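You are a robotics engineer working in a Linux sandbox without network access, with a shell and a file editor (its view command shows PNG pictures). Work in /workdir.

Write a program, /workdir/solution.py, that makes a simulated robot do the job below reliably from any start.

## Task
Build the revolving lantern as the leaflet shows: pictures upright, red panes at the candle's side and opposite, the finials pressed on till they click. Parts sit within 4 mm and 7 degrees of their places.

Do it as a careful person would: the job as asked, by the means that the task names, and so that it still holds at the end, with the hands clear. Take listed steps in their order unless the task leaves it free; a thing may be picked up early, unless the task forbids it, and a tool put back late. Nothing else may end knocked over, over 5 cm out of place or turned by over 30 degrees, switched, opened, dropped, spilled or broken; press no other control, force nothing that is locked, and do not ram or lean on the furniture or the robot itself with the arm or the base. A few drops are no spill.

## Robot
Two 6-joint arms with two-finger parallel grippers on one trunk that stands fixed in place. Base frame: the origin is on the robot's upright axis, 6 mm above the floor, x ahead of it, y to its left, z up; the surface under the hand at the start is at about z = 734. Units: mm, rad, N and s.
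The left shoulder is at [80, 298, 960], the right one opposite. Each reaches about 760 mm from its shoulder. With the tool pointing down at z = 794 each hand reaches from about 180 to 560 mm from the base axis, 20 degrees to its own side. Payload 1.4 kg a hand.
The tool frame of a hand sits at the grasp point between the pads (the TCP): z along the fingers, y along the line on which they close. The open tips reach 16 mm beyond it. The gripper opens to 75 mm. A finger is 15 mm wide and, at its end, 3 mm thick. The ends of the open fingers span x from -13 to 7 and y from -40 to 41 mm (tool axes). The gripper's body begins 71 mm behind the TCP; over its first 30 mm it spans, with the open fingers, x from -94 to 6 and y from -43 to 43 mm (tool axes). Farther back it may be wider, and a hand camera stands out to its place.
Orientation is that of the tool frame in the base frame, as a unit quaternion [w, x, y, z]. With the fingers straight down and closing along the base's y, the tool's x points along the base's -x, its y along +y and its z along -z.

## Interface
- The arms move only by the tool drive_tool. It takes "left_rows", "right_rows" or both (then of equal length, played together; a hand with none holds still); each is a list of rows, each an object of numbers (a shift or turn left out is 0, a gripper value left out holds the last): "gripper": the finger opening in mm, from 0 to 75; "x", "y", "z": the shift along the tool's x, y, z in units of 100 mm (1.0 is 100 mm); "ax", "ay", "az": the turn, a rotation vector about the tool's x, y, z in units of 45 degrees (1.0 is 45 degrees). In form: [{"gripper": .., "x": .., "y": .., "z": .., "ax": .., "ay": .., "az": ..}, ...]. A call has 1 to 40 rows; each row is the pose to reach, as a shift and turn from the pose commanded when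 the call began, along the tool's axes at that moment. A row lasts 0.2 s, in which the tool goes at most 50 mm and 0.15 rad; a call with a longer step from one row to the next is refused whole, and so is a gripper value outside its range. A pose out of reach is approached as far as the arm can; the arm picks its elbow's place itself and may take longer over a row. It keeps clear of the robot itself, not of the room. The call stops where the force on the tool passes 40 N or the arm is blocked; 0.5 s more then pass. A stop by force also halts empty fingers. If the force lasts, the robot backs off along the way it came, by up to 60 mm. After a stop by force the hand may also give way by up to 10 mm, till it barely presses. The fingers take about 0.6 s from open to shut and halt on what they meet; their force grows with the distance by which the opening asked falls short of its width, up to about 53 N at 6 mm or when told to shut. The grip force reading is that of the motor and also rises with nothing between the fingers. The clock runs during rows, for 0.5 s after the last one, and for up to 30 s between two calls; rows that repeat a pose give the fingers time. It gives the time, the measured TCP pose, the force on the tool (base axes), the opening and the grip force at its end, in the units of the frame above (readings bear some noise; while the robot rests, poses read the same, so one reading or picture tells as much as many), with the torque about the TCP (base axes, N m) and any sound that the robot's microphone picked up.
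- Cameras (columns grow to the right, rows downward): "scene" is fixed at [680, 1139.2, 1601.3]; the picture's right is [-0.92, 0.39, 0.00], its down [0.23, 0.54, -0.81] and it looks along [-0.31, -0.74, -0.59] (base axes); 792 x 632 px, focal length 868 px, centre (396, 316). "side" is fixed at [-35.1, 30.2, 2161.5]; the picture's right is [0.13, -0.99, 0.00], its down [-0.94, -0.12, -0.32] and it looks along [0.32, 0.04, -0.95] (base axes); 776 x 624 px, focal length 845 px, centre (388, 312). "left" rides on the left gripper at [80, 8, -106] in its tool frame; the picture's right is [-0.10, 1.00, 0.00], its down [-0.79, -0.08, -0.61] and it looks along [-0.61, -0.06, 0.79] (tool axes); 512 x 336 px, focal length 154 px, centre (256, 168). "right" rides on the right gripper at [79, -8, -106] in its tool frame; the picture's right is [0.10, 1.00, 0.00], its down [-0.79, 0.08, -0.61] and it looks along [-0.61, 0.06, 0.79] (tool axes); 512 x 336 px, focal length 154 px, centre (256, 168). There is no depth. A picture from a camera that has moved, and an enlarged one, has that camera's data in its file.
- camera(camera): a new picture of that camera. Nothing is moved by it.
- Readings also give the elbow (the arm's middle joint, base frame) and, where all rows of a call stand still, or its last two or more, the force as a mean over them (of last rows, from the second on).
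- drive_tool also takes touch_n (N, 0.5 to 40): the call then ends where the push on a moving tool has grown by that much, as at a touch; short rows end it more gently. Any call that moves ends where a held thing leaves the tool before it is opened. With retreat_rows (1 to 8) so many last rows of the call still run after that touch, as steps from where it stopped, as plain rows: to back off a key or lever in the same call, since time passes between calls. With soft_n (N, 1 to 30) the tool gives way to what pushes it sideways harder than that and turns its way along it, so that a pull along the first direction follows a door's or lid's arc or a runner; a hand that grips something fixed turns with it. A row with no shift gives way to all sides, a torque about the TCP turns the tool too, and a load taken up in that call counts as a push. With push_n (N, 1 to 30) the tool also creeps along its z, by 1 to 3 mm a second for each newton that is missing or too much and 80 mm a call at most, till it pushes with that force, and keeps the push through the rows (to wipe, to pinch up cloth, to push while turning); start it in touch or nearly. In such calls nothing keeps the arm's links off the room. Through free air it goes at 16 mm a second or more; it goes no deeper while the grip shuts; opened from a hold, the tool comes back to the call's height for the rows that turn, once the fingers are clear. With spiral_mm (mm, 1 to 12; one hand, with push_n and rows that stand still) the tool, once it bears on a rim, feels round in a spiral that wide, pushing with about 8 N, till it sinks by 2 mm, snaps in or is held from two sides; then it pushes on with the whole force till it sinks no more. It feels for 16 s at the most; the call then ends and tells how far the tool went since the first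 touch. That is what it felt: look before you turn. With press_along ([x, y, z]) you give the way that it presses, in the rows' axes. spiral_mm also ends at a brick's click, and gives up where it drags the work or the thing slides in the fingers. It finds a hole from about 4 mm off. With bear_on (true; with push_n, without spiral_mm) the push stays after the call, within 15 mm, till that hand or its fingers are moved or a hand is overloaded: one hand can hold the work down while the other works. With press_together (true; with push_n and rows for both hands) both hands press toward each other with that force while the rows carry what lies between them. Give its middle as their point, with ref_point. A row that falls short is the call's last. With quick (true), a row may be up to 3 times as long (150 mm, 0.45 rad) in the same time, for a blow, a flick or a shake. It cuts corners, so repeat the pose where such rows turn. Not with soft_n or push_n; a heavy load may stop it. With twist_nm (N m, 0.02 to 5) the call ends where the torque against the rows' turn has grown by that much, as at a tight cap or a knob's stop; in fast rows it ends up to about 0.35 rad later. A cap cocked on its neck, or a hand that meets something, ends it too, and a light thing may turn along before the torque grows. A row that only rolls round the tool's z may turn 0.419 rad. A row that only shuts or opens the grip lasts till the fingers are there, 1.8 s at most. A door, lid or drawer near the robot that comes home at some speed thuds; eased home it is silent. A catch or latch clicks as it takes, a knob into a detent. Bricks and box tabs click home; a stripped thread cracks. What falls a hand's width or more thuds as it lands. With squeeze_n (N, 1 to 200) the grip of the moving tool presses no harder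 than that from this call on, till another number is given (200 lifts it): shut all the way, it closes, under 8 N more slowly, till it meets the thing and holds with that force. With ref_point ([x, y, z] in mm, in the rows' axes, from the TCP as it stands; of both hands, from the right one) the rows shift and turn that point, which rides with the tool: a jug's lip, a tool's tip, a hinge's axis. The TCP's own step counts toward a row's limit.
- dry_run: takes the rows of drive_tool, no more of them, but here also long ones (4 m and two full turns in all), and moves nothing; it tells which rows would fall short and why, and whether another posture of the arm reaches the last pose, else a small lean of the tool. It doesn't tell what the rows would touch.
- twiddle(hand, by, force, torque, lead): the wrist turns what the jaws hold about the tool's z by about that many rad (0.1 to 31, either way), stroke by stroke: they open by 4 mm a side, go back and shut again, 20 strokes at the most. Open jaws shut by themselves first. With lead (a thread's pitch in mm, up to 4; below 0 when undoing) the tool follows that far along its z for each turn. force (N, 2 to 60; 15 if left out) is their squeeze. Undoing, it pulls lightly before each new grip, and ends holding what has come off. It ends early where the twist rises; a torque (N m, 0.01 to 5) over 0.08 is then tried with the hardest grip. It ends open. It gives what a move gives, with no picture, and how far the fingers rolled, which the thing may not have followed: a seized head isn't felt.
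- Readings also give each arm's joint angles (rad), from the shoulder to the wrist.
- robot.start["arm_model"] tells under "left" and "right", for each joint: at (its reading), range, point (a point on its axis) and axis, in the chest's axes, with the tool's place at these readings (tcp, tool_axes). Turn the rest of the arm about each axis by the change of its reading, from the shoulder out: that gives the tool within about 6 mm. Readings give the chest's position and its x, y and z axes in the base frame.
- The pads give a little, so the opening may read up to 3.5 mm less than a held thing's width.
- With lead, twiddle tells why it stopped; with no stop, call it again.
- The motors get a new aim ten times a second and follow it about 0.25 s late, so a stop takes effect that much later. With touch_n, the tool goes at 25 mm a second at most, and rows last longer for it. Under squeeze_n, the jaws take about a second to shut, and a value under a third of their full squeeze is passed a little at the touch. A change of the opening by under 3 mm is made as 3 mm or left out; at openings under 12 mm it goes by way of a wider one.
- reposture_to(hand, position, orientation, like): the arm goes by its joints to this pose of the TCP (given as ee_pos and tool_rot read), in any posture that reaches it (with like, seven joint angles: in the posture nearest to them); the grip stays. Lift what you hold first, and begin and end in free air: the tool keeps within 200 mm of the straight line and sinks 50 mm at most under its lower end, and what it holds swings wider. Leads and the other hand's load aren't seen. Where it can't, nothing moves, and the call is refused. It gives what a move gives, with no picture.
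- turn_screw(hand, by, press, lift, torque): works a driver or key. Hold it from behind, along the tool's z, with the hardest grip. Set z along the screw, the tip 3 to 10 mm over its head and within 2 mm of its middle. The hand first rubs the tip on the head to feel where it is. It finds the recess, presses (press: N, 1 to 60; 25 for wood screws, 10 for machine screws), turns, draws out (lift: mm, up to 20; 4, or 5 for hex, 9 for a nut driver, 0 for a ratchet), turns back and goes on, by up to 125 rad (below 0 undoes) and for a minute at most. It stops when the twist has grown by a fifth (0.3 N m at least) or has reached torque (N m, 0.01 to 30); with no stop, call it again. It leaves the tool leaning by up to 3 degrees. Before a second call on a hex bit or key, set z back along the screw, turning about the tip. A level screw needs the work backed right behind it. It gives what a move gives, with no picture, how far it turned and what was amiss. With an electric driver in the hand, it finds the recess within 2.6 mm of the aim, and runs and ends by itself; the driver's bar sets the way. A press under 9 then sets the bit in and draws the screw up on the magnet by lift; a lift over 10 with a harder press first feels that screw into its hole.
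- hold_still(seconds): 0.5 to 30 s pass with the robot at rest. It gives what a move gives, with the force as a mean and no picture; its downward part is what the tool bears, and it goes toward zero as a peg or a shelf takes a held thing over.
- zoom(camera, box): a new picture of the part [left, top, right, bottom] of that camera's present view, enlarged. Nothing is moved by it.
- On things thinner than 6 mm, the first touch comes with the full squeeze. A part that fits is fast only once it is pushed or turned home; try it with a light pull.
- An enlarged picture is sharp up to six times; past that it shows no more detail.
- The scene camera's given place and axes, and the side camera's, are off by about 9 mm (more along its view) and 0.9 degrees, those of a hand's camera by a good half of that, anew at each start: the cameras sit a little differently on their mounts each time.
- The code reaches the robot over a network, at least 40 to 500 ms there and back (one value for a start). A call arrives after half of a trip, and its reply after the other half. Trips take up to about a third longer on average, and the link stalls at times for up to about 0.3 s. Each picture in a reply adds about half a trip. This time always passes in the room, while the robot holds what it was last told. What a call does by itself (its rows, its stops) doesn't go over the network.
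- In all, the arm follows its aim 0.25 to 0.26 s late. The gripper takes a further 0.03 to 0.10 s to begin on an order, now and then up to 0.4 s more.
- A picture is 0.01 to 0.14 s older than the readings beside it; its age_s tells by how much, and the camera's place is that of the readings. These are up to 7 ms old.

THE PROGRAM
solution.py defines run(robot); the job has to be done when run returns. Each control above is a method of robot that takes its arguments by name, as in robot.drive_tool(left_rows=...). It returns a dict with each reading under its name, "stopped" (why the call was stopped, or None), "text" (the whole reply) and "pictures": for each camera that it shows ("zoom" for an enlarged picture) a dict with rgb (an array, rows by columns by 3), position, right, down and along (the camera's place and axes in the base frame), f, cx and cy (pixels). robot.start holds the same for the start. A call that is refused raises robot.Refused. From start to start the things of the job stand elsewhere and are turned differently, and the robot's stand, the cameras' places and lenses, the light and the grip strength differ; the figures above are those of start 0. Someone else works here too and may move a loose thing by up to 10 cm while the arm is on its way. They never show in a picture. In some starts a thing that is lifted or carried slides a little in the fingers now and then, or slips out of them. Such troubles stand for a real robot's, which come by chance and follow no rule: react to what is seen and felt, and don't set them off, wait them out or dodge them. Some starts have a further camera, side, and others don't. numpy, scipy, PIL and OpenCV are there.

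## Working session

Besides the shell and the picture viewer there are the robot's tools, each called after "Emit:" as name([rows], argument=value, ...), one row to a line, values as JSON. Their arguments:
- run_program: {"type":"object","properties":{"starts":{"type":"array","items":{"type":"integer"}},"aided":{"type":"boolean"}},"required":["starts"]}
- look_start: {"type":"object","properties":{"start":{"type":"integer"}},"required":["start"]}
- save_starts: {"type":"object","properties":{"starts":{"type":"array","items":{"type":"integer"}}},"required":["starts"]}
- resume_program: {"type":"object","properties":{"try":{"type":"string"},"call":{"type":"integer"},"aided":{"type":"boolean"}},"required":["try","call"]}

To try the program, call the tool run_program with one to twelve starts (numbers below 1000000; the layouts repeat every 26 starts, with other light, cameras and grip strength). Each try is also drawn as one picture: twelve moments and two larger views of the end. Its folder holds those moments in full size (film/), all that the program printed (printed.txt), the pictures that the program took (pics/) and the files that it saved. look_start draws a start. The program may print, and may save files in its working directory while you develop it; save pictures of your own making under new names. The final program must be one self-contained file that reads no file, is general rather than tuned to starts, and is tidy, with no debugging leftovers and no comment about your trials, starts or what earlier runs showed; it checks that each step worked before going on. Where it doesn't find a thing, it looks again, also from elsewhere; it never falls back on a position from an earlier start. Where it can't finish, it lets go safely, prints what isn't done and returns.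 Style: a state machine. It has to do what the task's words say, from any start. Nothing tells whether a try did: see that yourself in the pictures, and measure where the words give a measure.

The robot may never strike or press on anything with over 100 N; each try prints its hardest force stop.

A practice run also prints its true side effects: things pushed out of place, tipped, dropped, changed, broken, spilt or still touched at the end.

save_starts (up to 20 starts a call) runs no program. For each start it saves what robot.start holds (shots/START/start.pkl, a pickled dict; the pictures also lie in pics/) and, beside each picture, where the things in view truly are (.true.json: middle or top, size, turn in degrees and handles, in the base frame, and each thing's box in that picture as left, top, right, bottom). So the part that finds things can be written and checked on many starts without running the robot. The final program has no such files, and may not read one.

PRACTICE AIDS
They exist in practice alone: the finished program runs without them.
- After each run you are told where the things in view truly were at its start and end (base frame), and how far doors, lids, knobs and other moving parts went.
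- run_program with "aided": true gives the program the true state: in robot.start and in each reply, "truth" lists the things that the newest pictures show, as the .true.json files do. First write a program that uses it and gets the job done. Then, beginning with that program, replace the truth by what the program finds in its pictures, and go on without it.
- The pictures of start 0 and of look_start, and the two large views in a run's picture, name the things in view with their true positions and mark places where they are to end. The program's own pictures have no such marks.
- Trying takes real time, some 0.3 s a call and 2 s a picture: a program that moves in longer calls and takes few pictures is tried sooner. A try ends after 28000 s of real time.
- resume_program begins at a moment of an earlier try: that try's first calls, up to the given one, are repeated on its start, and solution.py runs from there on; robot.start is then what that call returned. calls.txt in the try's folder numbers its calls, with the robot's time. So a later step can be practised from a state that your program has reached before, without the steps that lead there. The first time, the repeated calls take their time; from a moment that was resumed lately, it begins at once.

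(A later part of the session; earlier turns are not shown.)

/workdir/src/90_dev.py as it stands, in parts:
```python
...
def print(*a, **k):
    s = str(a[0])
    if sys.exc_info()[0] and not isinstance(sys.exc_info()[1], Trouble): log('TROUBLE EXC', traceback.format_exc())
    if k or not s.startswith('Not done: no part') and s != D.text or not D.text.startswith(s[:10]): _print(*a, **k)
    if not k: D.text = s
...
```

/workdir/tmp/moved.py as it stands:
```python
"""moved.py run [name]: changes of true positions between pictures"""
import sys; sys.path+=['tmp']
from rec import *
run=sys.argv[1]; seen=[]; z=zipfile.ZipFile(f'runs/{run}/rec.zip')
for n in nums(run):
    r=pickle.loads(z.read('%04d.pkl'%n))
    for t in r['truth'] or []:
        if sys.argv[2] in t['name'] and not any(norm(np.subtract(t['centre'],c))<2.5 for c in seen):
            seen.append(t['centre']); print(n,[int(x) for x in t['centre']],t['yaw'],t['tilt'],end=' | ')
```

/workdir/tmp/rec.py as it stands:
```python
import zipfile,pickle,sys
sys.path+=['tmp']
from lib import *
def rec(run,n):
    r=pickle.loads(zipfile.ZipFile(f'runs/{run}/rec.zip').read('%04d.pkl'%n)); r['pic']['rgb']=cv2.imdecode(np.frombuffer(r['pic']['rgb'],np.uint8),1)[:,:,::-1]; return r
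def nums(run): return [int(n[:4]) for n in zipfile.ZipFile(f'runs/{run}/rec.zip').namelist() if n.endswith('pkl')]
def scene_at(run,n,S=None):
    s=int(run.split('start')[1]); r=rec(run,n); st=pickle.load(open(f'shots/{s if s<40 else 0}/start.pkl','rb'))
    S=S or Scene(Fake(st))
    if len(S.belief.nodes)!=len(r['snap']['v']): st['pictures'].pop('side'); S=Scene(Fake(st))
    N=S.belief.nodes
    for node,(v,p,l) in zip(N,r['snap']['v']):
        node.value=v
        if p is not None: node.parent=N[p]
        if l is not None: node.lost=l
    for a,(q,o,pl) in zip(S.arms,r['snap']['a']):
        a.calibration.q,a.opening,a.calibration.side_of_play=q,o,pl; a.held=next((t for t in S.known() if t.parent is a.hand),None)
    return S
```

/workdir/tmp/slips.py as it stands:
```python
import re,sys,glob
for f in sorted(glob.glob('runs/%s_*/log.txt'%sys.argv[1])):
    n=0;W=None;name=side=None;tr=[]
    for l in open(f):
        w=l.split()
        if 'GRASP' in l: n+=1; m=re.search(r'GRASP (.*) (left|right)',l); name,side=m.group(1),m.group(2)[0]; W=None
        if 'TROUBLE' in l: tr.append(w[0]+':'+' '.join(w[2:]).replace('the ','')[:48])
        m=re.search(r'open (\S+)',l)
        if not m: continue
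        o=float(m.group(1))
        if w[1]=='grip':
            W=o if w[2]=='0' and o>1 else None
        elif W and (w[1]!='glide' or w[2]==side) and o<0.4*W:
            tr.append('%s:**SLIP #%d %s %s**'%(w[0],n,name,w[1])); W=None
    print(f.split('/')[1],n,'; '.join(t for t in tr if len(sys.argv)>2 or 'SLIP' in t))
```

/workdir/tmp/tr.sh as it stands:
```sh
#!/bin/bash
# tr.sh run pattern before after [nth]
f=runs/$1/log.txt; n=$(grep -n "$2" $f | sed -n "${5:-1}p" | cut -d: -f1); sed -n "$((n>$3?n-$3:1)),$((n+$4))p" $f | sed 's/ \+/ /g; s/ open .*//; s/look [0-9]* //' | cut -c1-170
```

Emit:
run_program(starts=[4,8,10,11,19,22,23,24,6,12], aided=true)

```text
start 4: the program ran to its end; ended at 1276 s after 696 calls; force stops 0; side effects: none; picture: runs/020_start4/film.png
truly, at the start (base frame, mm): lantern base middle [458.0, -2.0, 753.0], turned -71.0 degrees; lantern post middle [571.0, -227.0, 832.0], turned -84.0 degrees; lantern post middle [576.0, -282.0, 832.0], turned -84.0 degrees; lantern post middle [582.0, -337.0, 832.0], turned -84.0 degrees; lantern post middle [588.0, -392.0, 832.0], turned -84.0 degrees; lantern pane middle [517.0, 314.0, 812.0], turned -97.0 degrees; lantern pane middle [552.0, 310.0, 812.0], turned -97.0 degrees; lantern pane middle [592.0, 305.0, 812.0], turned -97.0 degrees; lantern pane middle [628.0, 301.0, 812.0], turned -97.0 degrees; battery candle middle [434.0, -287.0, 766.0], turned 155.0 degrees; spindle middle [565.0, -173.0, 820.0], turned -84.0 degrees; vane wheel middle [416.0, -197.0, 776.0], turned -117.0 degrees; top frame middle [370.0, 256.0, 748.0], turned -113.0 degrees; finial middle [330.0, -249.0, 753.0], turned 33.0 degrees; finial middle [320.0, -156.0, 753.0], turned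 -139.0 degrees; finial middle [323.0, -309.0, 753.0], turned -178.0 degrees
truly, at the end (base frame, mm): lantern base middle [361.0, 1.0, 753.0], turned -90.0 degrees; lantern post middle [417.0, 57.0, 830.0], turned -88.0 degrees; lantern post middle [418.0, -55.0, 830.0], turned -89.0 degrees; lantern post middle [305.0, -55.0, 830.0], turned 0.0 degrees; lantern post middle [305.0, 57.0, 830.0], turned -1.0 degrees; lantern pane middle [418.0, 1.0, 824.0], turned 90.0 degrees; lantern pane middle [361.0, -55.0, 824.0], turned 180.0 degrees; lantern pane middle [305.0, 1.0, 824.0], turned 90.0 degrees; lantern pane middle [361.0, 57.0, 824.0], turned -180.0 degrees; battery candle middle [332.0, 1.0, 771.0], turned -160.0 degrees; spindle middle [361.0, 2.0, 818.0], turned -45.0 degrees; vane wheel middle [361.0, 2.0, 844.0], turned -116.0 degrees; top frame middle [362.0, 1.0, 893.0], turned -90.0 degrees; finial middle [305.0, -55.0, 912.0], turned 166.0 degrees; finial middle [305.0, 57.0, 912.0], turned -128.0 degrees; finial middle [417.0, 57.0, 912.0], turned -77.0 degrees
calls 696 t 1276.0

start 8: the program ran to its end; ended at 1047 s after 660 calls; force stops 0; side effects: none; picture: runs/020_start8/film.png
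truly, at the start (base frame, mm): lantern base middle [313.0, 327.0, 756.0], turned 100.0 degrees; lantern post middle [544.0, 81.0, 834.0], turned -60.0 degrees; lantern post middle [571.0, 33.0, 834.0], turned -60.0 degrees; lantern post middle [598.0, -14.0, 834.0], turned -60.0 degrees; lantern post middle [626.0, -62.0, 834.0], turned -60.0 degrees; lantern pane middle [370.0, 539.0, 815.0], turned -68.0 degrees; lantern pane middle [403.0, 553.0, 815.0], turned -68.0 degrees; lantern pane middle [440.0, 568.0, 815.0], turned -68.0 degrees; lantern pane middle [473.0, 581.0, 815.0], turned -68.0 degrees; battery candle middle [439.0, -124.0, 769.0], turned -155.0 degrees; spindle middle [517.0, 129.0, 822.0], turned -60.0 degrees; vane wheel middle [482.0, 288.0, 779.0], turned 132.0 degrees; top frame middle [231.0, 511.0, 751.0], turned -66.0 degrees; finial middle [412.0, 129.0, 755.0], turned -167.0 degrees; finial middle [445.0, 86.0, 755.0], turned 24.0 degrees; finial middle [442.0, 2.0, 755.0], turned -132.0 degrees
truly, at the end (base frame, mm): lantern base middle [318.0, 1.0, 756.0], turned 180.0 degrees; lantern post middle [374.0, -55.0, 832.0], turned -1.0 degrees; lantern post middle [262.0, -55.0, 832.0], turned -90.0 degrees; lantern post middle [375.0, 57.0, 832.0], turned -91.0 degrees; lantern post middle [263.0, 58.0, 832.0], turned -90.0 degrees; lantern pane middle [319.0, -55.0, 827.0], turned 180.0 degrees; lantern pane middle [375.0, 1.0, 827.0], turned 90.0 degrees; lantern pane middle [319.0, 58.0, 827.0], turned 180.0 degrees; lantern pane middle [263.0, 1.0, 827.0], turned 89.0 degrees; battery candle middle [318.0, 31.0, 774.0], turned -125.0 degrees; spindle middle [319.0, 1.0, 820.0], turned -105.0 degrees; vane wheel middle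 [319.0, 1.0, 847.0], turned 148.0 degrees; top frame middle [318.0, 2.0, 896.0], turned -90.0 degrees; finial middle [262.0, -55.0, 914.0], turned 118.0 degrees; finial middle [375.0, 58.0, 914.0], turned 97.0 degrees; finial middle [263.0, 58.0, 914.0], turned 171.0 degrees
calls 660 t 1047.1

start 10: the program ran to its end; ended at 1090 s after 683 calls; force stops 0; side effects: none; picture: runs/020_start10/film.png
truly, at the start (base frame, mm): lantern base middle [364.0, 130.0, 756.0], turned 177.0 degrees; lantern post middle [503.0, -136.0, 834.0], turned -96.0 degrees; lantern post middle [498.0, -191.0, 834.0], turned -96.0 degrees; lantern post middle [493.0, -246.0, 834.0], turned -96.0 degrees; lantern post middle [487.0, -301.0, 834.0], turned -96.0 degrees; lantern pane middle [569.0, 387.0, 815.0], turned -125.0 degrees; lantern pane middle [599.0, 366.0, 815.0], turned -125.0 degrees; lantern pane middle [631.0, 343.0, 815.0], turned -125.0 degrees; lantern pane middle [661.0, 323.0, 815.0], turned -125.0 degrees; battery candle middle [485.0, -366.0, 769.0], turned -71.0 degrees; spindle middle [509.0, -82.0, 822.0], turned -96.0 degrees; vane wheel middle [355.0, -125.0, 779.0], turned -99.0 degrees; top frame middle [385.0, 347.0, 751.0], turned -81.0 degrees; finial middle [381.0, -29.0, 755.0], turned 166.0 degrees; finial middle [257.0, -12.0, 755.0], turned 32.0 degrees; finial middle [270.0, -177.0, 755.0], turned -154.0 degrees
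truly, at the end (base frame, mm): lantern base middle [339.0, 12.0, 756.0], turned 180.0 degrees; lantern post middle [283.0, -43.0, 832.0], turned 0.0 degrees; lantern post middle [283.0, 68.0, 832.0], turned -90.0 degrees; lantern post middle [395.0, -43.0, 832.0], turned -91.0 degrees; lantern post middle [396.0, 68.0, 832.0], turned 1.0 degrees; lantern pane middle [339.0, -43.0, 827.0], turned 180.0 degrees; lantern pane middle [395.0, 13.0, 827.0], turned 90.0 degrees; lantern pane middle [339.0, 68.0, 827.0], turned 179.0 degrees; lantern pane middle [283.0, 13.0, 827.0], turned 90.0 degrees; battery candle middle [339.0, 42.0, 774.0], turned 13.0 degrees; spindle middle [339.0, 13.0, 820.0], turned -51.0 degrees; vane wheel middle [339.0, 13.0, 847.0], turned -39.0 degrees; top frame middle [339.0, 12.0, 896.0], turned -180.0 degrees; finial middle [283.0, -43.0, 914.0], turned -175.0 degrees; finial middle [396.0, 68.0, 914.0], turned 101.0 degrees; finial middle [284.0, 68.0, 914.0], turned -122.0 degrees
calls 683 t 1090.4

start 11: the program ran to its end; ended at 428 s after 237 calls; force stops 0; side effects: none; picture: runs/020_start11/film.png
truly, at the start (base frame, mm): lantern base middle [490.0, 78.0, 741.0], turned -92.0 degrees; lantern post middle [527.0, -121.0, 820.0], turned -90.0 degrees; lantern post middle [527.0, -176.0, 820.0], turned -90.0 degrees; lantern post middle [527.0, -231.0, 820.0], turned -90.0 degrees; lantern post middle [527.0, -286.0, 820.0], turned -90.0 degrees; lantern pane middle [564.0, 336.0, 800.0], turned -108.0 degrees; lantern pane middle [598.0, 324.0, 800.0], turned -108.0 degrees; lantern pane middle [636.0, 312.0, 800.0], turned -108.0 degrees; lantern pane middle [670.0, 301.0, 800.0], turned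 -108.0 degrees; battery candle middle [321.0, -116.0, 754.0], turned -161.0 degrees; spindle middle [527.0, -66.0, 808.0], turned -90.0 degrees; vane wheel middle [406.0, -70.0, 764.0], turned -177.0 degrees; top frame middle [382.0, 338.0, 736.0], turned -65.0 degrees; finial middle [311.0, 77.0, 741.0], turned -150.0 degrees; finial middle [242.0, 12.0, 741.0], turned -178.0 degrees; finial middle [346.0, -230.0, 741.0], turned -69.0 degrees
truly, at the end (base frame, mm): lantern base middle [490.0, 78.0, 741.0], turned -92.0 degrees; lantern post middle [527.0, -121.0, 820.0], turned -90.0 degrees; lantern post middle [527.0, -176.0, 820.0], turned -90.0 degrees; lantern post middle [527.0, -231.0, 820.0], turned -90.0 degrees; lantern post middle [527.0, -286.0, 820.0], turned -90.0 degrees; lantern pane middle [564.0, 336.0, 800.0], turned -108.0 degrees; lantern pane middle [598.0, 324.0, 800.0], turned -108.0 degrees; lantern pane middle [636.0, 312.0, 800.0], turned -108.0 degrees; lantern pane middle [670.0, 301.0, 800.0], turned -108.0 degrees; battery candle middle [321.0, -116.0, 754.0], turned -161.0 degrees; spindle middle [527.0, -66.0, 808.0], turned -90.0 degrees; vane wheel middle [293.0, 172.0, 764.0], turned -116.0 degrees; top frame middle [382.0, 338.0, 736.0], turned -65.0 degrees; finial middle [308.0, 80.0, 740.0], turned 130.0 degrees; finial middle [242.0, 12.0, 741.0], turned -178.0 degrees; finial middle [346.0, -230.0, 741.0], turned -69.0 degrees
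CALIBRATE: no longer in its place: candle
CARRY: no longer in its place: finial
Not done: no part sits at the candle's well.
calls 237 t 427.6

start 19: the program ran to its end; ended at 586 s after 276 calls; force stops 0; side effects: none; picture: runs/020_start19/film.png
truly, at the start (base frame, mm): lantern base middle [501.0, 114.0, 740.0], turned -24.0 degrees; lantern post middle [504.0, -169.0, 819.0], turned -98.0 degrees; lantern post middle [496.0, -223.0, 819.0], turned -98.0 degrees; lantern post middle [487.0, -277.0, 819.0], turned -98.0 degrees; lantern post middle [479.0, -332.0, 819.0], turned -98.0 degrees; lantern pane middle [624.0, 372.0, 799.0], turned -129.0 degrees; lantern pane middle [652.0, 350.0, 799.0], turned -129.0 degrees; lantern pane middle [683.0, 325.0, 799.0], turned -129.0 degrees; lantern pane middle [711.0, 302.0, 799.0], turned -129.0 degrees; battery candle middle [338.0, -266.0, 753.0], turned -54.0 degrees; spindle middle [512.0, -114.0, 807.0], turned -98.0 degrees; vane wheel middle [334.0, 81.0, 763.0], turned -101.0 degrees; top frame middle [461.0, 386.0, 735.0], turned 119.0 degrees; finial middle [351.0, -53.0, 740.0], turned 177.0 degrees; finial middle [315.0, -119.0, 740.0], turned 152.0 degrees; finial middle [236.0, -118.0, 740.0], turned -97.0 degrees
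truly, at the end (base frame, mm): lantern base middle [353.0, 19.0, 740.0], turned -90.0 degrees; lantern post middle [474.0, -174.0, 819.0], turned -87.0 degrees; lantern post middle [477.0, -229.0, 819.0], turned -86.0 degrees; lantern post middle [480.0, -284.0, 819.0], turned -84.0 degrees; lantern post middle [482.0, -339.0, 819.0], turned -88.0 degrees; lantern pane middle [624.0, 372.0, 799.0], turned -129.0 degrees; lantern pane middle [652.0, 350.0, 799.0], turned -129.0 degrees; lantern pane middle [683.0, 325.0, 799.0], turned -129.0 degrees; lantern pane middle [711.0, 302.0, 799.0], turned -129.0 degrees; battery candle middle [323.0, 19.0, 758.0], turned -25.0 degrees; spindle middle [472.0, -119.0, 807.0], turned -75.0 degrees; vane wheel middle [358.0, 195.0, 763.0], turned -81.0 degrees; top frame middle [461.0, 386.0, 735.0], turned 119.0 degrees; finial middle [282.0, -198.0, 740.0], turned 19.0 degrees; finial middle [315.0, -119.0, 740.0], turned 152.0 degrees; finial middle [236.0, -118.0, 740.0], turned -97.0 degrees
PICK: the base lies otherwise than planned for
PICK: the fingers missed the spindle
PICK: the spindle is not where it was
FIT_SPINDLE: no spindle can be brought to the centre hole
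Not done: no part sits at the centre hole.
calls 276 t 586.0

start 22: the program ran to its end; ended at 1350 s after 733 calls; force stops 0; side effects: none; picture: runs/020_start22/film.png
truly, at the start (base frame, mm): lantern base middle [444.0, 162.0, 749.0], turned 100.0 degrees; lantern post middle [564.0, -95.0, 828.0], turned -68.0 degrees; lantern post middle [584.0, -146.0, 828.0], turned -68.0 degrees; lantern post middle [604.0, -197.0, 828.0], turned -68.0 degrees; lantern post middle [625.0, -248.0, 828.0], turned -68.0 degrees; lantern pane middle [454.0, 420.0, 808.0], turned -58.0 degrees; lantern pane middle [485.0, 440.0, 808.0], turned -58.0 degrees; lantern pane middle [518.0, 461.0, 808.0], turned -58.0 degrees; lantern pane middle [549.0, 480.0, 808.0], turned -58.0 degrees; battery candle middle [390.0, -266.0, 762.0], turned 15.0 degrees; spindle middle [543.0, -44.0, 816.0], turned -68.0 degrees; vane wheel middle [446.0, -132.0, 772.0], turned -147.0 degrees; top frame middle [299.0, 474.0, 744.0], turned -83.0 degrees; finial middle [489.0, 17.0, 748.0], turned 61.0 degrees; finial middle [434.0, -48.0, 752.0], turned -113.0 degrees; finial middle [314.0, -83.0, 748.0], turned 134.0 degrees
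truly, at the end (base frame, mm): lantern base middle [329.0, 40.0, 749.0], turned -180.0 degrees; lantern post middle [272.0, 95.0, 826.0], turned 0.0 degrees; lantern post middle [385.0, 96.0, 826.0], turned 2.0 degrees; lantern post middle [386.0, -15.0, 826.0], turned -90.0 degrees; lantern post middle [273.0, -17.0, 826.0], turned 0.0 degrees; lantern pane middle [331.0, -16.0, 820.0], turned 1.0 degrees; lantern pane middle [386.0, 40.0, 820.0], turned -90.0 degrees; lantern pane middle [328.0, 95.0, 820.0], turned 0.0 degrees; lantern pane middle [272.0, 39.0, 820.0], turned -90.0 degrees; battery candle middle [329.0, 71.0, 767.0], turned 95.0 degrees; spindle middle [329.0, 41.0, 814.0], turned -30.0 degrees; vane wheel middle [329.0, 41.0, 840.0], turned -57.0 degrees; top frame middle [299.0, 474.0, 744.0], turned -83.0 degrees; finial middle [489.0, 17.0, 748.0], turned 61.0 degrees; finial middle [434.0, -48.0, 752.0], turned -113.0 degrees; finial middle [295.0, 252.0, 748.0], turned -33.0 degrees
CARRY: stopped in row 6 (left hand): the held thing left the tool; the commanded pose is now the measured one
RETURN_RACK: no longer in its place: base
SEARCH: not found: base
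Not done: no part sits at the pegs.
Not done: the pane rack is not back in its place.
calls 733 t 1350.2

start 23: the program ran to its end; ended at 1124 s after 723 calls; force stops 0; side effects: none; picture: runs/020_start23/film.png
truly, at the start (base frame, mm): lantern base middle [426.0, 145.0, 752.0], turned -124.0 degrees; lantern post middle [616.0, -41.0, 831.0], turned -95.0 degrees; lantern post middle [611.0, -96.0, 831.0], turned -95.0 degrees; lantern post middle [606.0, -151.0, 831.0], turned -95.0 degrees; lantern post middle [602.0, -206.0, 831.0], turned -95.0 degrees; lantern pane middle [491.0, 378.0, 811.0], turned -77.0 degrees; lantern pane middle [526.0, 386.0, 811.0], turned -77.0 degrees; lantern pane middle [565.0, 395.0, 811.0], turned -77.0 degrees; lantern pane middle [600.0, 404.0, 811.0], turned -77.0 degrees; battery candle middle [457.0, -240.0, 765.0], turned 22.0 degrees; spindle middle [620.0, 13.0, 819.0], turned -95.0 degrees; vane wheel middle [440.0, -323.0, 775.0], turned -4.0 degrees; top frame middle [355.0, 350.0, 747.0], turned -179.0 degrees; finial middle [359.0, -30.0, 752.0], turned 16.0 degrees; finial middle [485.0, -117.0, 752.0], turned 10.0 degrees; finial middle [406.0, -142.0, 752.0], turned -27.0 degrees
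truly, at the end (base frame, mm): lantern base middle [358.0, -5.0, 752.0], turned 179.0 degrees; lantern post middle [302.0, -60.0, 829.0], turned 0.0 degrees; lantern post middle [414.0, -62.0, 829.0], turned -91.0 degrees; lantern post middle [303.0, 52.0, 829.0], turned -1.0 degrees; lantern post middle [415.0, 51.0, 829.0], turned -91.0 degrees; lantern pane middle [358.0, -62.0, 823.0], turned -1.0 degrees; lantern pane middle [414.0, -6.0, 823.0], turned -91.0 degrees; lantern pane middle [359.0, 51.0, 823.0], turned -1.0 degrees; lantern pane middle [302.0, -4.0, 823.0], turned -90.0 degrees; battery candle middle [359.0, 25.0, 770.0], turned 67.0 degrees; spindle middle [359.0, -5.0, 817.0], turned -105.0 degrees; vane wheel middle [359.0, -4.0, 843.0], turned 66.0 degrees; top frame middle [358.0, -5.0, 892.0], turned 90.0 degrees; finial middle [415.0, 50.0, 911.0], turned 52.0 degrees; finial middle [303.0, 52.0, 911.0], turned 165.0 degrees; finial middle [302.0, -60.0, 911.0], turned -89.0 degrees
PICK: stopped in row 5 (left hand): the held thing left the tool; the commanded pose is now the measured one
calls 723 t 1124.2

start 24: the program ran to its end; ended at 992 s after 590 calls; force stops 0; side effects: sh pane rack tipped; picture: runs/020_start24/film.png
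truly, at the start (base frame, mm): lantern base middle [510.0, -48.0, 742.0], turned -108.0 degrees; lantern post middle [513.0, -239.0, 821.0], turned -104.0 degrees; lantern post middle [500.0, -293.0, 821.0], turned -104.0 degrees; lantern post middle [487.0, -346.0, 821.0], turned -104.0 degrees; lantern post middle [474.0, -400.0, 821.0], turned -104.0 degrees; lantern pane middle [531.0, 195.0, 801.0], turned -110.0 degrees; lantern pane middle [565.0, 183.0, 801.0], turned -110.0 degrees; lantern pane middle [603.0, 169.0, 801.0], turned -110.0 degrees; lantern pane middle [636.0, 157.0, 801.0], turned -110.0 degrees; battery candle middle [345.0, -335.0, 755.0], turned 84.0 degrees; spindle middle [526.0, -186.0, 809.0], turned -104.0 degrees; vane wheel middle [599.0, -392.0, 765.0], turned 30.0 degrees; top frame middle [411.0, 228.0, 737.0], turned 175.0 degrees; finial middle [347.0, -77.0, 742.0], turned -15.0 degrees; finial middle [351.0, -252.0, 742.0], turned -156.0 degrees; finial middle [246.0, -256.0, 742.0], turned 87.0 degrees
truly, at the end (base frame, mm): lantern base middle [343.0, 83.0, 742.0], turned -62.0 degrees; lantern post middle [422.0, 62.0, 819.0], turned -152.0 degrees; lantern post middle [317.0, 3.0, 820.0], turned 28.0 degrees; lantern post middle [370.0, 162.0, 820.0], turned 28.0 degrees; lantern post middle [262.0, 100.0, 820.0], turned 29.0 degrees; lantern pane middle [396.0, 111.0, 813.0], turned 118.0 degrees; lantern pane middle [371.0, 34.0, 813.0], turned -151.0 degrees; lantern pane middle [290.0, 52.0, 814.0], turned 119.0 degrees; lantern pane middle [288.0, 194.0, 893.0], turned -155.0 degrees; battery candle middle [317.0, 69.0, 760.0], turned 155.0 degrees; spindle middle [343.0, 83.0, 807.0], turned -15.0 degrees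; vane wheel middle [343.0, 82.0, 833.0], turned 108.0 degrees; top frame middle [554.0, -8.0, 737.0], turned 150.0 degrees; finial middle [290.0, -172.0, 742.0], turned -148.0 degrees; finial middle [351.0, -252.0, 742.0], turned -156.0 degrees; finial middle [246.0, -256.0, 742.0], turned 87.0 degrees
PICK: the finial is not where it was
PICK: no longer in its place: base
CARRY: no longer in its place: pane rack
INSERT: the base is not where it was
INSERT: side 2 has shifted
CARRY: the pane can't be put anywhere as it is held
Not done: no part sits at side 2.
Not done: the pane rack is not back in its place.
calls 590 t 991.7

start 6: the program ran to its end; ended at 1265 s after 728 calls; force stops 0; side effects: none; picture: runs/020_start6/film.png
truly, at the start (base frame, mm): lantern base middle [502.0, 23.0, 744.0], turned -178.0 degrees; lantern post middle [532.0, -269.0, 823.0], turned -99.0 degrees; lantern post middle [523.0, -324.0, 823.0], turned -99.0 degrees; lantern post middle [515.0, -378.0, 823.0], turned -99.0 degrees; lantern post middle [506.0, -432.0, 823.0], turned -99.0 degrees; lantern pane middle [609.0, 276.0, 803.0], turned -107.0 degrees; lantern pane middle [643.0, 265.0, 803.0], turned -107.0 degrees; lantern pane middle [681.0, 254.0, 803.0], turned -107.0 degrees; lantern pane middle [715.0, 243.0, 803.0], turned -107.0 degrees; battery candle middle [353.0, -364.0, 757.0], turned -50.0 degrees; spindle middle [540.0, -215.0, 811.0], turned -99.0 degrees; vane wheel middle [424.0, -167.0, 767.0], turned -12.0 degrees; top frame middle [453.0, 287.0, 739.0], turned -41.0 degrees; finial middle [398.0, -86.0, 744.0], turned -147.0 degrees; finial middle [254.0, -264.0, 744.0], turned 46.0 degrees; finial middle [292.0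, -403.0, 744.0], turned 160.0 degrees
truly, at the end (base frame, mm): lantern base middle [357.0, 24.0, 744.0], turned 180.0 degrees; lantern post middle [301.0, 80.0, 821.0], turned 0.0 degrees; lantern post middle [414.0, 79.0, 821.0], turned 0.0 degrees; lantern post middle [301.0, -32.0, 821.0], turned -1.0 degrees; lantern post middle [413.0, -33.0, 821.0], turned -90.0 degrees; lantern pane middle [358.0, -33.0, 815.0], turned 180.0 degrees; lantern pane middle [413.0, 24.0, 815.0], turned 90.0 degrees; lantern pane middle [357.0, 79.0, 815.0], turned 180.0 degrees; lantern pane middle [302.0, 24.0, 815.0], turned 90.0 degrees; battery candle middle [357.0, 53.0, 762.0], turned 11.0 degrees; spindle middle [358.0, 24.0, 809.0], turned -44.0 degrees; vane wheel middle [358.0, 25.0, 835.0], turned 49.0 degrees; top frame middle [357.0, 23.0, 885.0], turned -1.0 degrees; finial middle [413.0, 79.0, 903.0], turned 48.0 degrees; finial middle [301.0, 80.0, 903.0], turned 175.0 degrees; finial middle [413.0, -33.0, 903.0], turned -166.0 degrees
FIT_FINIAL: no finial can be brought to peg 1
calls 728 t 1265.2

start 12: the program ran to its end; ended at 986 s after 614 calls; force stops 0; side effects: none; picture: runs/020_start12/film.png
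truly, at the start (base frame, mm): lantern base middle [454.0, 57.0, 745.0], turned -56.0 degrees; lantern post middle [546.0, -180.0, 823.0], turned -99.0 degrees; lantern post middle [537.0, -234.0, 823.0], turned -99.0 degrees; lantern post middle [529.0, -289.0, 823.0], turned -99.0 degrees; lantern post middle [520.0, -343.0, 823.0], turned -99.0 degrees; lantern pane middle [558.0, 377.0, 804.0], turned -130.0 degrees; lantern pane middle [585.0, 354.0, 804.0], turned -130.0 degrees; lantern pane middle [615.0, 329.0, 804.0], turned -130.0 degrees; lantern pane middle [643.0, 305.0, 804.0], turned -130.0 degrees; battery candle middle [410.0, -297.0, 758.0], turned 43.0 degrees; spindle middle [554.0, -126.0, 811.0], turned -99.0 degrees; vane wheel middle [290.0, -383.0, 768.0], turned 172.0 degrees; top frame middle [388.0, 324.0, 740.0], turned 6.0 degrees; finial middle [451.0, -176.0, 744.0], turned -15.0 degrees; finial middle [384.0, -78.0, 744.0], turned 127.0 degrees; finial middle [334.0, -144.0, 744.0], turned 91.0 degrees
truly, at the end (base frame, mm): lantern base middle [357.0, 41.0, 745.0], turned 0.0 degrees; lantern post middle [301.0, 97.0, 821.0], turned -1.0 degrees; lantern post middle [414.0, 97.0, 821.0], turned -1.0 degrees; lantern post middle [301.0, -15.0, 821.0], turned 0.0 degrees; lantern post middle [413.0, -15.0, 821.0], turned -90.0 degrees; lantern pane middle [358.0, -15.0, 816.0], turned 180.0 degrees; lantern pane middle [413.0, 42.0, 816.0], turned 90.0 degrees; lantern pane middle [358.0, 97.0, 816.0], turned 180.0 degrees; lantern pane middle [301.0, 42.0, 816.0], turned 90.0 degrees; battery candle middle [357.0, 10.0, 763.0], turned 73.0 degrees; spindle middle [358.0, 41.0, 809.0], turned -45.0 degrees; vane wheel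 middle [358.0, 41.0, 836.0], turned -65.0 degrees; top frame middle [357.0, 40.0, 885.0], turned 0.0 degrees; finial middle [413.0, -15.0, 903.0], turned -74.0 degrees; finial middle [301.0, -15.0, 903.0], turned -124.0 degrees; finial middle [301.0, 97.0, 903.0], turned 165.0 degrees
calls 614 t 985.4
```

```bash
cd /workdir && cp -r src src_020; python3 tmp/slips.py 020 all | cut -c1-420; python3 tmp/moved.py 020_start11 candle; sed -n 1,62p runs/020_start11/log.txt | sed 's/ \+/ /g; s/ open .*//' | grep -v "glide\|look" | cut -c1-150
```

```text
020_start10 25 
020_start11 2 27:no longer in its place: candle; 93:no longer in its place: finial; 110:no longer in its place: finial; 131:no longer in its place: finial; 147:no longer in its place: finial; 165:no longer in its place: finial; 181:no longer in its place: finial; 197:no longer in its place: finial; 213:no longer in its place: finial; 229:no longer in its place: finial
020_start12 21 
020_start19 9 108:base lies otherwise than planned for; 169:fingers missed spindle; 182:fingers missed spindle; 194:fingers missed spindle; 205:spindle is not where it was; 219:no spindle can be brought to centre hole; 233:no spindle can be brought to centre hole; 247:no spindle can be brought to centre hole; 261:no spindle can be brought to centre hole; 275:no spindle can be brought to centre hole
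020_start22 15 81:stopped in row 6 (left hand): held thing left to; 483:no longer in its place: base; 515:not found: base; 546:not found: base; 577:not found: base; 608:not found: base; 639:not found: base; 670:not found: base; 701:not found: base; 732:not found: base
020_start23 26 78:stopped in row 5 (left hand): held thing left to
020_start24 16 52:finial is not where it was; 401:no longer in its place: base; 457:no longer in its place: pane rack; 487:base is not where it was; 551:side 2 has shifted; 564:pane can't be put anywhere as it is held; 569:pane can't be put anywhere as it is held; 572:pane can't be put anywhere as it is held; 577:pane can't be put anywhere as it is held; 580:pane can't be put anywhere as it is held; 583:pane can't be
020_start4 25 
020_start6 27 646:no finial can be brought to peg 1; 651:no finial can be brought to peg 1; 656:no finial can be brought to peg 1; 661:no finial can be brought to peg 1
020_start8 24 
5 [321, -116, 754] -161.0 0 | 0 == SURVEY t=0 cpu=1
6 identify side base:99/5/2.8* [489.9 79. 749.7]
7 identify side fram:94/3/2.6* [382.5 333.3 744.8]
8 identify side leaf:70/8/10.4* [709.2 -28.4 868.3]
9 identify side rack:93/2/10.6* [ 527.2 -179.6 752.3]
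10 identify side rack:97/6/6.9* [619.4 313.2 756.5]
11 identify side whee:82/0/2.0 [405.9 -73.5 774.1]
12 identify side fini:86/22/53.3* [ 346.4 -231.5 750.8]
13 identify side fini:89/0/0.7* [ 362.8 -185.3 750.6]
14 identify side fini:98/6/4.9* [313.3 74.7 750.4]
15 identify side !fini:53/0/2.6* [244. 13.6 750.4]
16 identify side !fini:49/0/6.8* [ 204.7 -149. 750.4]
17 identify side !fini:33/1/9.0* [ 203.7 -264.1 750.4]
18 identify side !cand:36/1/5.2* [243.4 23.2 755. ]
19 identify side !cand:27/0/3.7* [253. 2. 755.]
20 identify side !cand:30/2/15.2* [230. 8. 764.]
22 identify scene fini:94/1/4.9* [238.8 13.5 753.2]
23 identify scene cand:66/6/17.3* [ 312.3 -124.5 757.6]
23 == CALIBRATE t=8 cpu=43
27 TROUBLE no longer in its place: candle
27 == RECOVER t=59 cpu=44
27 == SEARCH t=59 cpu=44
30 identify side cand:99/0/0.4* [ 317.1 -115.5 766.7]
30 == INSPECT t=66 cpu=46
30 == CALIBRATE t=66 cpu=46
36 fingers left fing:93/4/5.0 [0.3 -1.2 -1.8|1 -4 -8]
45 == CALIBRATE t=96 cpu=48
51 fingers right fing:94/9/9.6 [0.3 8.7 2.3|0 0 2]
60 == CHOOSE_SITE t=126 cpu=51
60 == CLEAR_SITE t=126 cpu=51
61 GRASP vane wheel right [403.4 -67.3 765.9] lean 30 cost 1.1
64 stroke [-1.2 -0.2 26.0|-0 6 1] F [-0.5 0. 1.3]
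65 stroke [-2.4 1.2 3.1|1 4 -1] F [ 0.1 -0.7 0.5]
66 stroke [1.3 1.1 0.5|-0 -2 5] F [0.9 0.1 0.6]
```

```bash
cd /workdir && bash tmp/tr.sh 020_start11 "no longer in its place: finial" 14 28; cat tmp/show.py | head -30; python3 tmp/moved.py 020_start11 finial
```

```text
79 r whee:77/3/3.8
79 seen [2.6 1.2 0.0|-0 0 0]
79 == CLEAR_SITE t=158 cpu=55
81 GRASP finial left [308.4 77.3 742.8] lean 0 cost 5.3
82 glide r 2 [ 105. -584. 1069.] off 10
83 glide l 2 [308. 79. 798.] off 3
84 identify left fini:89/0/0.9* [308.7 77.6 742.6]
85 stroke [-1.4 0.8 26.2|4 6 3] F [-0.4 0.2 -0.4]
86 stroke [-0.4 -0.8 1.8|-3 -0 -4] F [-0.8 -0.1 0.5]
87 stroke [-0.1 0.0 0.4|2 3 -2] F [0. 0.2 0. ]
88 grip 0 F [-0.4 -0. 0.9]
89 line F [-0.5 -0.1 -1.1]
90 l fini:85/0/0.8*
90 == CARRY t=189 cpu=59
93 TROUBLE no longer in its place: finial
93 == RECOVER t=189 cpu=60
94 grip 0 F [ 0.1 -0.2 -1. ]
94 == SEARCH t=192 cpu=60
96 identify side !fini:43/5/6.1* [192.6 651.2 742.6]
97 identify side !fini:37/1/5.8* [195. -48. 742.7]
98 identify side !fini:62/1/5.2* [238. 18. 742.7]
100 identify scene !fini:39/8/14.0* [211.9 110.5 742.7]
101 identify scene !fini:20/29/33.4* [159.1 129.5 742.7]
102 identify scene !fini:24/10/20.1* [153.1 99.5 742.8]
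103 glide r 1 [ 413. -245. 921.] off 8
105 glide r 1 [ 219. -194. 976.] off 6
107 identify right fini:88/0/1.0* [239.7 13.9 742.5]
107 == INSPECT t=212 cpu=75
107 == CARRY t=212 cpu=75
110 TROUBLE no longer in its place: finial
110 == RECOVER t=212 cpu=75
111 grip 0 F [-0.4 -0.2 -0.9]
111 == SEARCH t=216 cpu=75
112 glide r 1 [ 103. -586. 1068.] off 4
114 identify side !fini:50/7/14.4* [187.5 648.9 742.4]
115 identify side !fini:60/2/8.0* [236. 15. 742.5]
116 identify side !fini:49/2/9.7* [ 204. -147.5 742.5]
118 identify scene !fini:39/2/9.5* [208.7 115.3 746.1]
119 identify scene !fini:19/32/34.8* [171.1 145.5 742.5]
120 identify scene !fini:20/25/30.1* [154.3 119.7 742.5]
121 glide r 1 [ 311. -154. 935.] off 8
123 identify right !fini:64/9/0.2* [ 202.1 -331.5 742.4]
124 identify right !fini:58/3/10.7* [ 203. -226. 742.4]
"""show.py run cols n n n : overlay of recorded matches (blue expected, green found; red = rejected)"""
import sys; sys.path+=['tmp']
from rec import *
import warnings; warnings.filterwarnings('ignore')
S=Scene(Fake(pickle.load(open('shots/0/start.pkl','rb')))); SH={t.name:t.shape for t in S.things}
def draw(r,plain=False):
    v=View(r['pic'],None); im=np.ascontiguousarray((255*(v.rgb[:,:,::-1]/255)**.7).astype(np.uint8))
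    best={}
    for e in r['m']:
        if e['i'] not in best or e['ok'] or not best[e['i']]['ok'] and e['sup']>best[e['i']]['sup']: best[e['i']]=e
    for e in [] if plain else best.values():
        if e['name'] not in SH: continue
        m=Match.__new__(Match); m.view=v; m.bodies=[(SH[e['name']],pose())]; m.screen=lambda p:np.zeros(len(p),bool)
        for T,c in ((e['exp'],(255,80,0)),(e['pose'],(0,255,0) if e['ok'] else (0,0,255))):
            for p in v.pixels(apply(T,m.outline(T)[0]))[::2]: cv2.circle(im,tuple(np.round(p*16).astype(int).tolist()),10,c,-1,cv2.LINE_AA,4)
    im=cv2.resize(im,(round(im.shape[1]*336/im.shape[0]),336),interpolation=cv2.INTER_AREA)
    cv2.putText(im,'%d %s'%(r['n'],r['cam']),(3,14),0,.5,(0,255,255)); return im
if __name__=='__main__':
    a=sys.argv[1:]; mont([draw(rec(a[0],abs(int(n))),n[0]=='-') for n in a[2:]],int(a[1]),'tmp/a.png')
5 [311, 77, 741] -150.0 88 | 5 [242, 12, 741] -178.0 88 | 5 [346, -230, 741] -69.0 88 | 90 [312, 76, 785] -163.0 88 | 
```

```bash
cd /workdir && python3 tmp/show.py 020_start11 3 91 92 93 && python3 - <<'E'
import cv2; im=cv2.imread('tmp/a.png'); print(im.shape)
E
```

```text
(336, 1263, 3)
```

View /workdir/tmp/a.png

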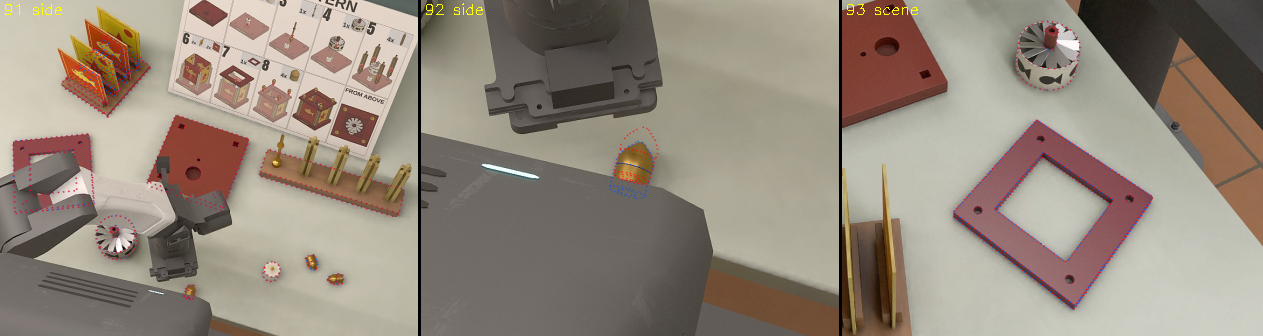

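```bash
cd /workdir && bash tmp/tr.sh 020_start19 "fingers missed the spindle" 14 30; python3 tmp/moved.py 020_start19 spindle; grep -m3 -A1 "grip 0" runs/020_start19/log.txt | tail -1;  grep "^16[0-9] .*grip" runs/020_start19/log.txt
```

```text
157 grip 42 [4.9 0.6 6.5|-0 -21 -1] F [0.3 0.7 0.6]
158 line [0.0 -0.0 0.0|-0 -0 0] F [-0.4 -0.8 -0.9]
160 l base:91/1/0.3 cand:95/0/0.4
160 r base:99/3/0.7 cand:97/0/0.1
160 seen [-0.1 0.0 0.3|-2 -1 0]
160 == FIT_SPINDLE t=274 cpu=82
162 GRASP spindle right [ 474.7 -329.2 807.9] lean 30 cost 0.0
163 glide r 2 [ 475. -330. 900.] off 5
164 r rack:75/1/1.4 spin:52/7/2.1*
165 stroke [-1.5 -0.4 26.0|1 1 5] F [ 0. -0.3 1.2]
166 stroke [-0.1 -0.6 2.8|1 6 0] F [-0.2 -0.1 0.8]
167 stroke [-0.9 -0.8 -0.8|0 5 -2] F [-1.4 -0.2 0.7]
168 grip 0 F [-0.1 -0.3 0.5]
169 grip 32 F [ 0.4 -0.2 0.6]
169 TROUBLE the fingers missed the spindle
169 == RECOVER t=292 cpu=83
169 == SEARCH t=292 cpu=83
169 == INSPECT t=292 cpu=83
170 glide l 1 [390. 158. 851.] off 7
171 == FIT_SPINDLE t=296 cpu=85
175 GRASP spindle right [ 474.3 -330.9 808. ] lean 30 cost 0.0
176 glide r 2 [ 473. -331. 900.] off 8
177 r rack:78/2/11.8* spin:43/4/1.4*
178 stroke [-2.1 1.5 25.9|0 7 7] F [ 1. -0.5 1.5]
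179 stroke [-1.5 -0.9 1.3|0 3 1] F [-1.7 0.4 1.6]
180 stroke [0.6 -1.5 -0.1|-2 1 -5] F [-0.8 -0.3 0.5]
181 grip 0 F [0.3 0.1 0.5]
182 grip 32 F [ 0.7 -0.4 0.5]
182 TROUBLE the fingers missed the spindle
182 == RECOVER t=312 cpu=87
182 == SEARCH t=312 cpu=87
182 == INSPECT t=312 cpu=87
183 glide l 1 [375. -19. 919.] off 2
184 == FIT_SPINDLE t=316 cpu=88
187 GRASP spindle right [ 478. -333.3 808. ] lean 30 cost 0.0
188 glide r 1 [ 477. -335. 899.] off 8
189 r rack:81/2/10.5* spin:45/5/6.7*
190 stroke [-1.9 1.9 26.8|-1 6 8] F [ 0.3 -1.6 0.6]
191 stroke [-0.5 -0.5 1.7|-2 7 -3] F [-0.7 -1.1 0.9]
192 stroke [0.0 -0.9 -1.0|-2 -1 -5] F [ 0.5 -0.1 1.2]
193 grip 0 F [-0.8 0.4 1.4]
194 grip 32 F [0.6 0. 1.1]
194 TROUBLE the fingers missed the spindle
194 == RECOVER t=330 cpu=90
194 == SEARCH t=330 cpu=90
5 [512, -114, 807] -98.0 0 | 171 [490, -116, 807] -90.0 0 | 184 [471, -118, 807] -75.0 0 | 118   line   F [-0.1 -0.3 -4.9] open 31.1
168   grip 0  F [-0.1 -0.3  0.5] open 17.3
169   grip 32  F [ 0.4 -0.2  0.6] open 32.2
```

```bash
cd /workdir && grep -m6 "identify" runs/020_start19/log.txt | tail -3; bash tmp/tr.sh 020_start22 "no longer in its place: base" 10 22; python3 tmp/moved.py 020_start22 "lantern base"; python3 tmp/show.py 020_start22 3 482 483 486
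```

```text
9   identify side !rack:38/10/55.3* [ 478.1 -330.6  744.6]
10   identify side !rack:35/11/53.2* [ 465.6 -255.5  744.6]
11   identify side !rack:50/2/21.9* [ 490.6 -393.2  744.6]
473 l base:75/3/0.9 pane:96/0/0.1
473 seen [-0.2 -0.8 115.9|0 5 4]
474 line [1.6 -1.8 5.6|-6 -3 -0] F [-0.7 2.1 7.5]
475 press 7 [0.1 -1.1 5.0|-3 1 0] F [-2.3 0.4 6.3]
477 grip 17 [1.3 -1.3 5.8|-4 -3 1] F [-0.3 0.1 0.4]
478 line [0.0 0.0 -0.0|-0 0 0] F [-0.6 -0.2 -0.1]
480 r base:79/1/0.2 pane:92/7/2.1
480 l base:84/4/1.0 pane:100/2/0.8
480 seen [1.8 -1.3 -0.5|10 -4 -1]
480 == RETURN_RACK t=695 cpu=117
483 TROUBLE no longer in its place: base
483 == RECOVER t=695 cpu=118
483 == SEARCH t=695 cpu=118
484 glide l 1 [ 123. 588. 1065.] off 7
485 glide r 1 [ 124. -570. 1056.] off 22
488 glide l 1 [ 241. -4. 1003.] off 10
490 glide l 1 [ 124. 586. 1064.] off 7
491 glide r 1 [ 293. -443. 829.] off 15
493 glide r 1 [ 123. -570. 1056.] off 22
494 glide l 1 [ 264. 167. 1010.] off 2
496 glide l 1 [ 124. 587. 1062.] off 4
497 glide r 1 [ 364. -298. 948.] off 23
499 glide r 1 [ 123. -571. 1056.] off 23
500 glide l 1 [477. 342. 947.] off 9
502 glide l 1 [ 458. 69. 1041.] off 7
504 glide l 1 [ 124. 587. 1063.] off 10
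505 glide r 1 [ 424. -197. 979.] off 8
507 glide r 1 [ 122. -572. 1058.] off 20
508 glide l 1 [ 502. 89. 1013.] off 11
510 glide l 1 [ 123. 588. 1063.] off 3
511 glide r 1 [ 460. -306. 959.] off 14
513 glide r 1 [ 123. -572. 1057.] off 18
514 glide l 1 [329. 613. 986.] off 5
5 [444, 162, 749] 100.0 0 | 77 [442, 163, 778] 100.0 0 | 84 [402, 122, 749] 121.0 0 | 94 [400, 122, 780] 120.0 1 | 98 [328, 44, 766] -179.0 1 | 104 [330, 40, 749] -180.0 0 | 
```

View /workdir/tmp/a.png

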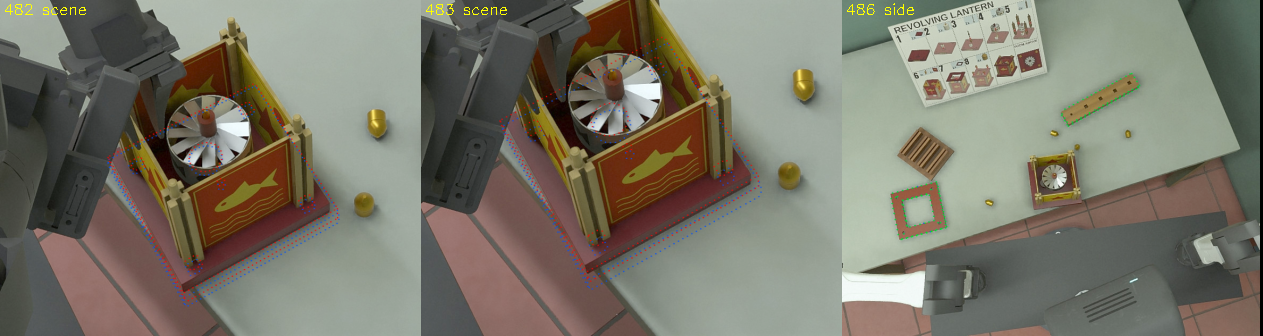

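```bash
cd /workdir && cat tmp/ck.py; sed -n 1,20p tmp/w2.py; bash tmp/tr.sh 020_start24 "no longer in its place: base" 8 60 | grep -v "glide\|stroke"; python3 tmp/moved.py 020_start24 "lantern base"
```

```text
# load a run's checkpoint and recorded pictures as views
import sys; sys.path+=['tmp']
exec(open('tmp/lib.py').read())
import io,zipfile,zlib,os,re
class Proxy: pass
class U(pickle.Unpickler):
    def persistent_load(self,k):
        return Proxy() if k=='P' else (lambda *a:0) if k=='L' else globals()[k[1:]] if k[0]=='G' else SH(k[1:])
@functools.cache
def SH(n): return globals()[{'top frame':'frame','vane wheel':'wheel'}.get(n,n).replace(' ','_')+'_shape']()
for _n in 'on_base','between_posts','on_pegs':
    if not hasattr(Lantern,_n): setattr(Lantern,_n,lambda *a:0)
@functools.cache
def Z(run): return zipfile.ZipFile(f'runs/{run}/rec.zip')
def ck(run,n):
    job=U(io.BytesIO(zlib.decompress(Z(run).read('ck%04d'%n)))).load()
    for t in job.scene.things:
        if not hasattr(t,'firm'): t.firm=isinstance(t.parent,Thing)
    return job
def cks(run): return sorted({int(n[2:]) for n in Z(run).namelist() if n.startswith('ck')})
def rec(run,n):
    r=pickle.loads(Z(run).read('%04d.pkl'%n)); r['pic']['rgb']=cv2.imdecode(np.frombuffer(r['pic']['rgb'],np.uint8),1)[:,:,::-1]; return r
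def view(S,run,n):
    r=rec(run,n); cam=next(c for c in S.fixed+[a.camera for a in S.arms] if c.name==r['cam'])
    if cam.arm: cam.arm.note_pose(camera_pose(r['pic'])@inv(cam.arm.told_mount),cam.arm.q,.0015)
    v=View(r['pic'],cam); v.r=r; return v
def inserts(run): return [(int(l.split()[0]),l.split()[2]) for l in open(f'runs/{run}/log.txt') if re.match(r'\d+ INSERT',l)]
# re-match the lantern as a nominal rigid group at every INSERT checkpoint
exec(open('tmp/ck.py').read())
NOM={'candle':5,'spindle':6,'vane wheel':68,'post':6,'pane':20,'top frame':144.5,'finial':155}
def snap(job):
    S=job.scene
    for t in S.family(S.base)[1:]:
        x,y,z=t.value[:3,3]; xy=(0,-30) if t.name=='candle' else (56*round(x/56),56*round(y/56))
        t.put(S.base,S.base.world()@shift(*xy,NOM[t.name])@turn('z',round(yaw_of(t.value)/(PI/2))*PI/2),np.zeros(6)); t.firm=True
if __name__=='__main__':
 for run in sys.argv[1:]:
  print(run)
  for n,name in inserts(run):
    job=ck(run,n); S=job.scene; plan=job.plan; part=plan.thing
    if plan.seat.on is not S.base or not plan.seat.rims: continue
    snap(job); V=[view(S,run,n+1),view(S,run,n+2)]; t0=time.time()
    M=[S.match(v,S.base,S.group(S.base)) for v in V]; dt=time.time()-t0
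    b=S.belief.save(); s0=S.fit(V,S.base); T0=S.base.world(); S.belief.restore(b); S.unsettle(S.base); [a.hand.doubt(5*WOBBLE) for a in S.arms]; s1=S.fit(V,S.base)
    print(name[:4],' '.join('%d/%.0f/%.0f'%(m.count,100*m.support,m.surprise) for m in M),'w%+.0f %.0fmm'%(100*(s1-s0),norm((S.base.world()-T0)[:3,3])),end=' | ')
  print('%.2f s'%dt)
392 grip 0 F [-1.2 0.3 1.2]
393 line F [ 4.7 -2.8 -1.2]
394 line F [ 4.3 -3.2 0.5]
396 grip 33 F [ 0.5 -0.9 -0.1]
397 line F [ 0.2 -1. -0.6]
398 identify left rack:67/3/1.9* [536.2 209. 748.6]
398 == FIT_PANE t=638 cpu=113
401 TROUBLE no longer in its place: base
401 == RECOVER t=638 cpu=114
401 == SEARCH t=638 cpu=114
408 identify left base:79/3/8.5* [342.7 80.8 743.4]
408 == INSPECT t=654 cpu=116
412 == FIT_PANE t=666 cpu=118
414 GRASP pane left [549.6 195.2 802.2] lean 30 cost 0.7
416 l rack:62/0/1.0* pane:84/1/1.4
420 grip 0 F [ 0.6 -0.4 0.8]
421 line F [-4.6 1.4 -0.8]
422 l pane:93/1/2.3
422 == CARRY t=682 cpu=119
426 INSERT pane side 3 [293.1 53.9 753.5] lean 30 q [-0.8 -0.08 1.46 1.19 0.11 0.21]
428 r base:83/1/0.6 pane:96/1/1.7
428 l base:73/1/0.7 pane:97/3/0.9
428 seen [-1.0 1.0 171.0|1 -11 6]
431 r base:82/0/0.2 pane:98/1/0.4
431 l base:72/5/1.2 pane:97/1/0.3
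431 seen [-0.2 -1.5 151.7|3 -0 -2]
434 r base:84/0/0.2 pane:99/2/0.5
434 l base:74/2/0.7 pane:93/1/0.3
434 seen [-1.0 1.1 139.5|3 8 -4]
437 r base:85/0/0.2 pane:98/1/0.5
437 l base:70/0/0.2 pane:94/1/0.3
437 seen [0.4 0.4 117.9|-1 -4 1]
438 line [0.8 0.9 -0.1|-3 -2 6] F [ 0.2 -0.3 1.5]
440 grip 17 [0.8 -0.1 0.2|-3 -2 3] F [ 0.1 -0.1 -0.3]
441 line [0.0 0.0 -0.0|-0 -0 -0] F [ 0.3 -0.5 -0.8]
443 r base:87/1/0.3 pane:98/1/1.0
443 l base:79/2/0.9 pane:100/0/0.1
443 seen [0.3 0.4 -0.6|3 -1 1]
443 == FIT_PANE t=710 cpu=122
445 GRASP pane left [574.2 169. 802.4] lean 40 cost 1.6
447 l rack:66/0/1.9* pane:81/2/1.7
451 grip 0 F [ 0.5 -0.5 0.5]
452 line F [ 1.6 -0.8 -2.4]
453 l pane:98/0/1.4
453 == CARRY t=728 cpu=123
457 TROUBLE no longer in its place: pane rack
457 == RECOVER t=731 cpu=124
458 grip 0 F [-1. 0.3 -2.2]
458 == SEARCH t=732 cpu=124
5 [510, -48, 742] -108.0 0 | 84 [506, -50, 771] -108.0 1 | 88 [358, 32, 760] -90.0 1 | 94 [359, 33, 742] -90.0 0 | 398 [342, 84, 742] -62.0 0 | 
```

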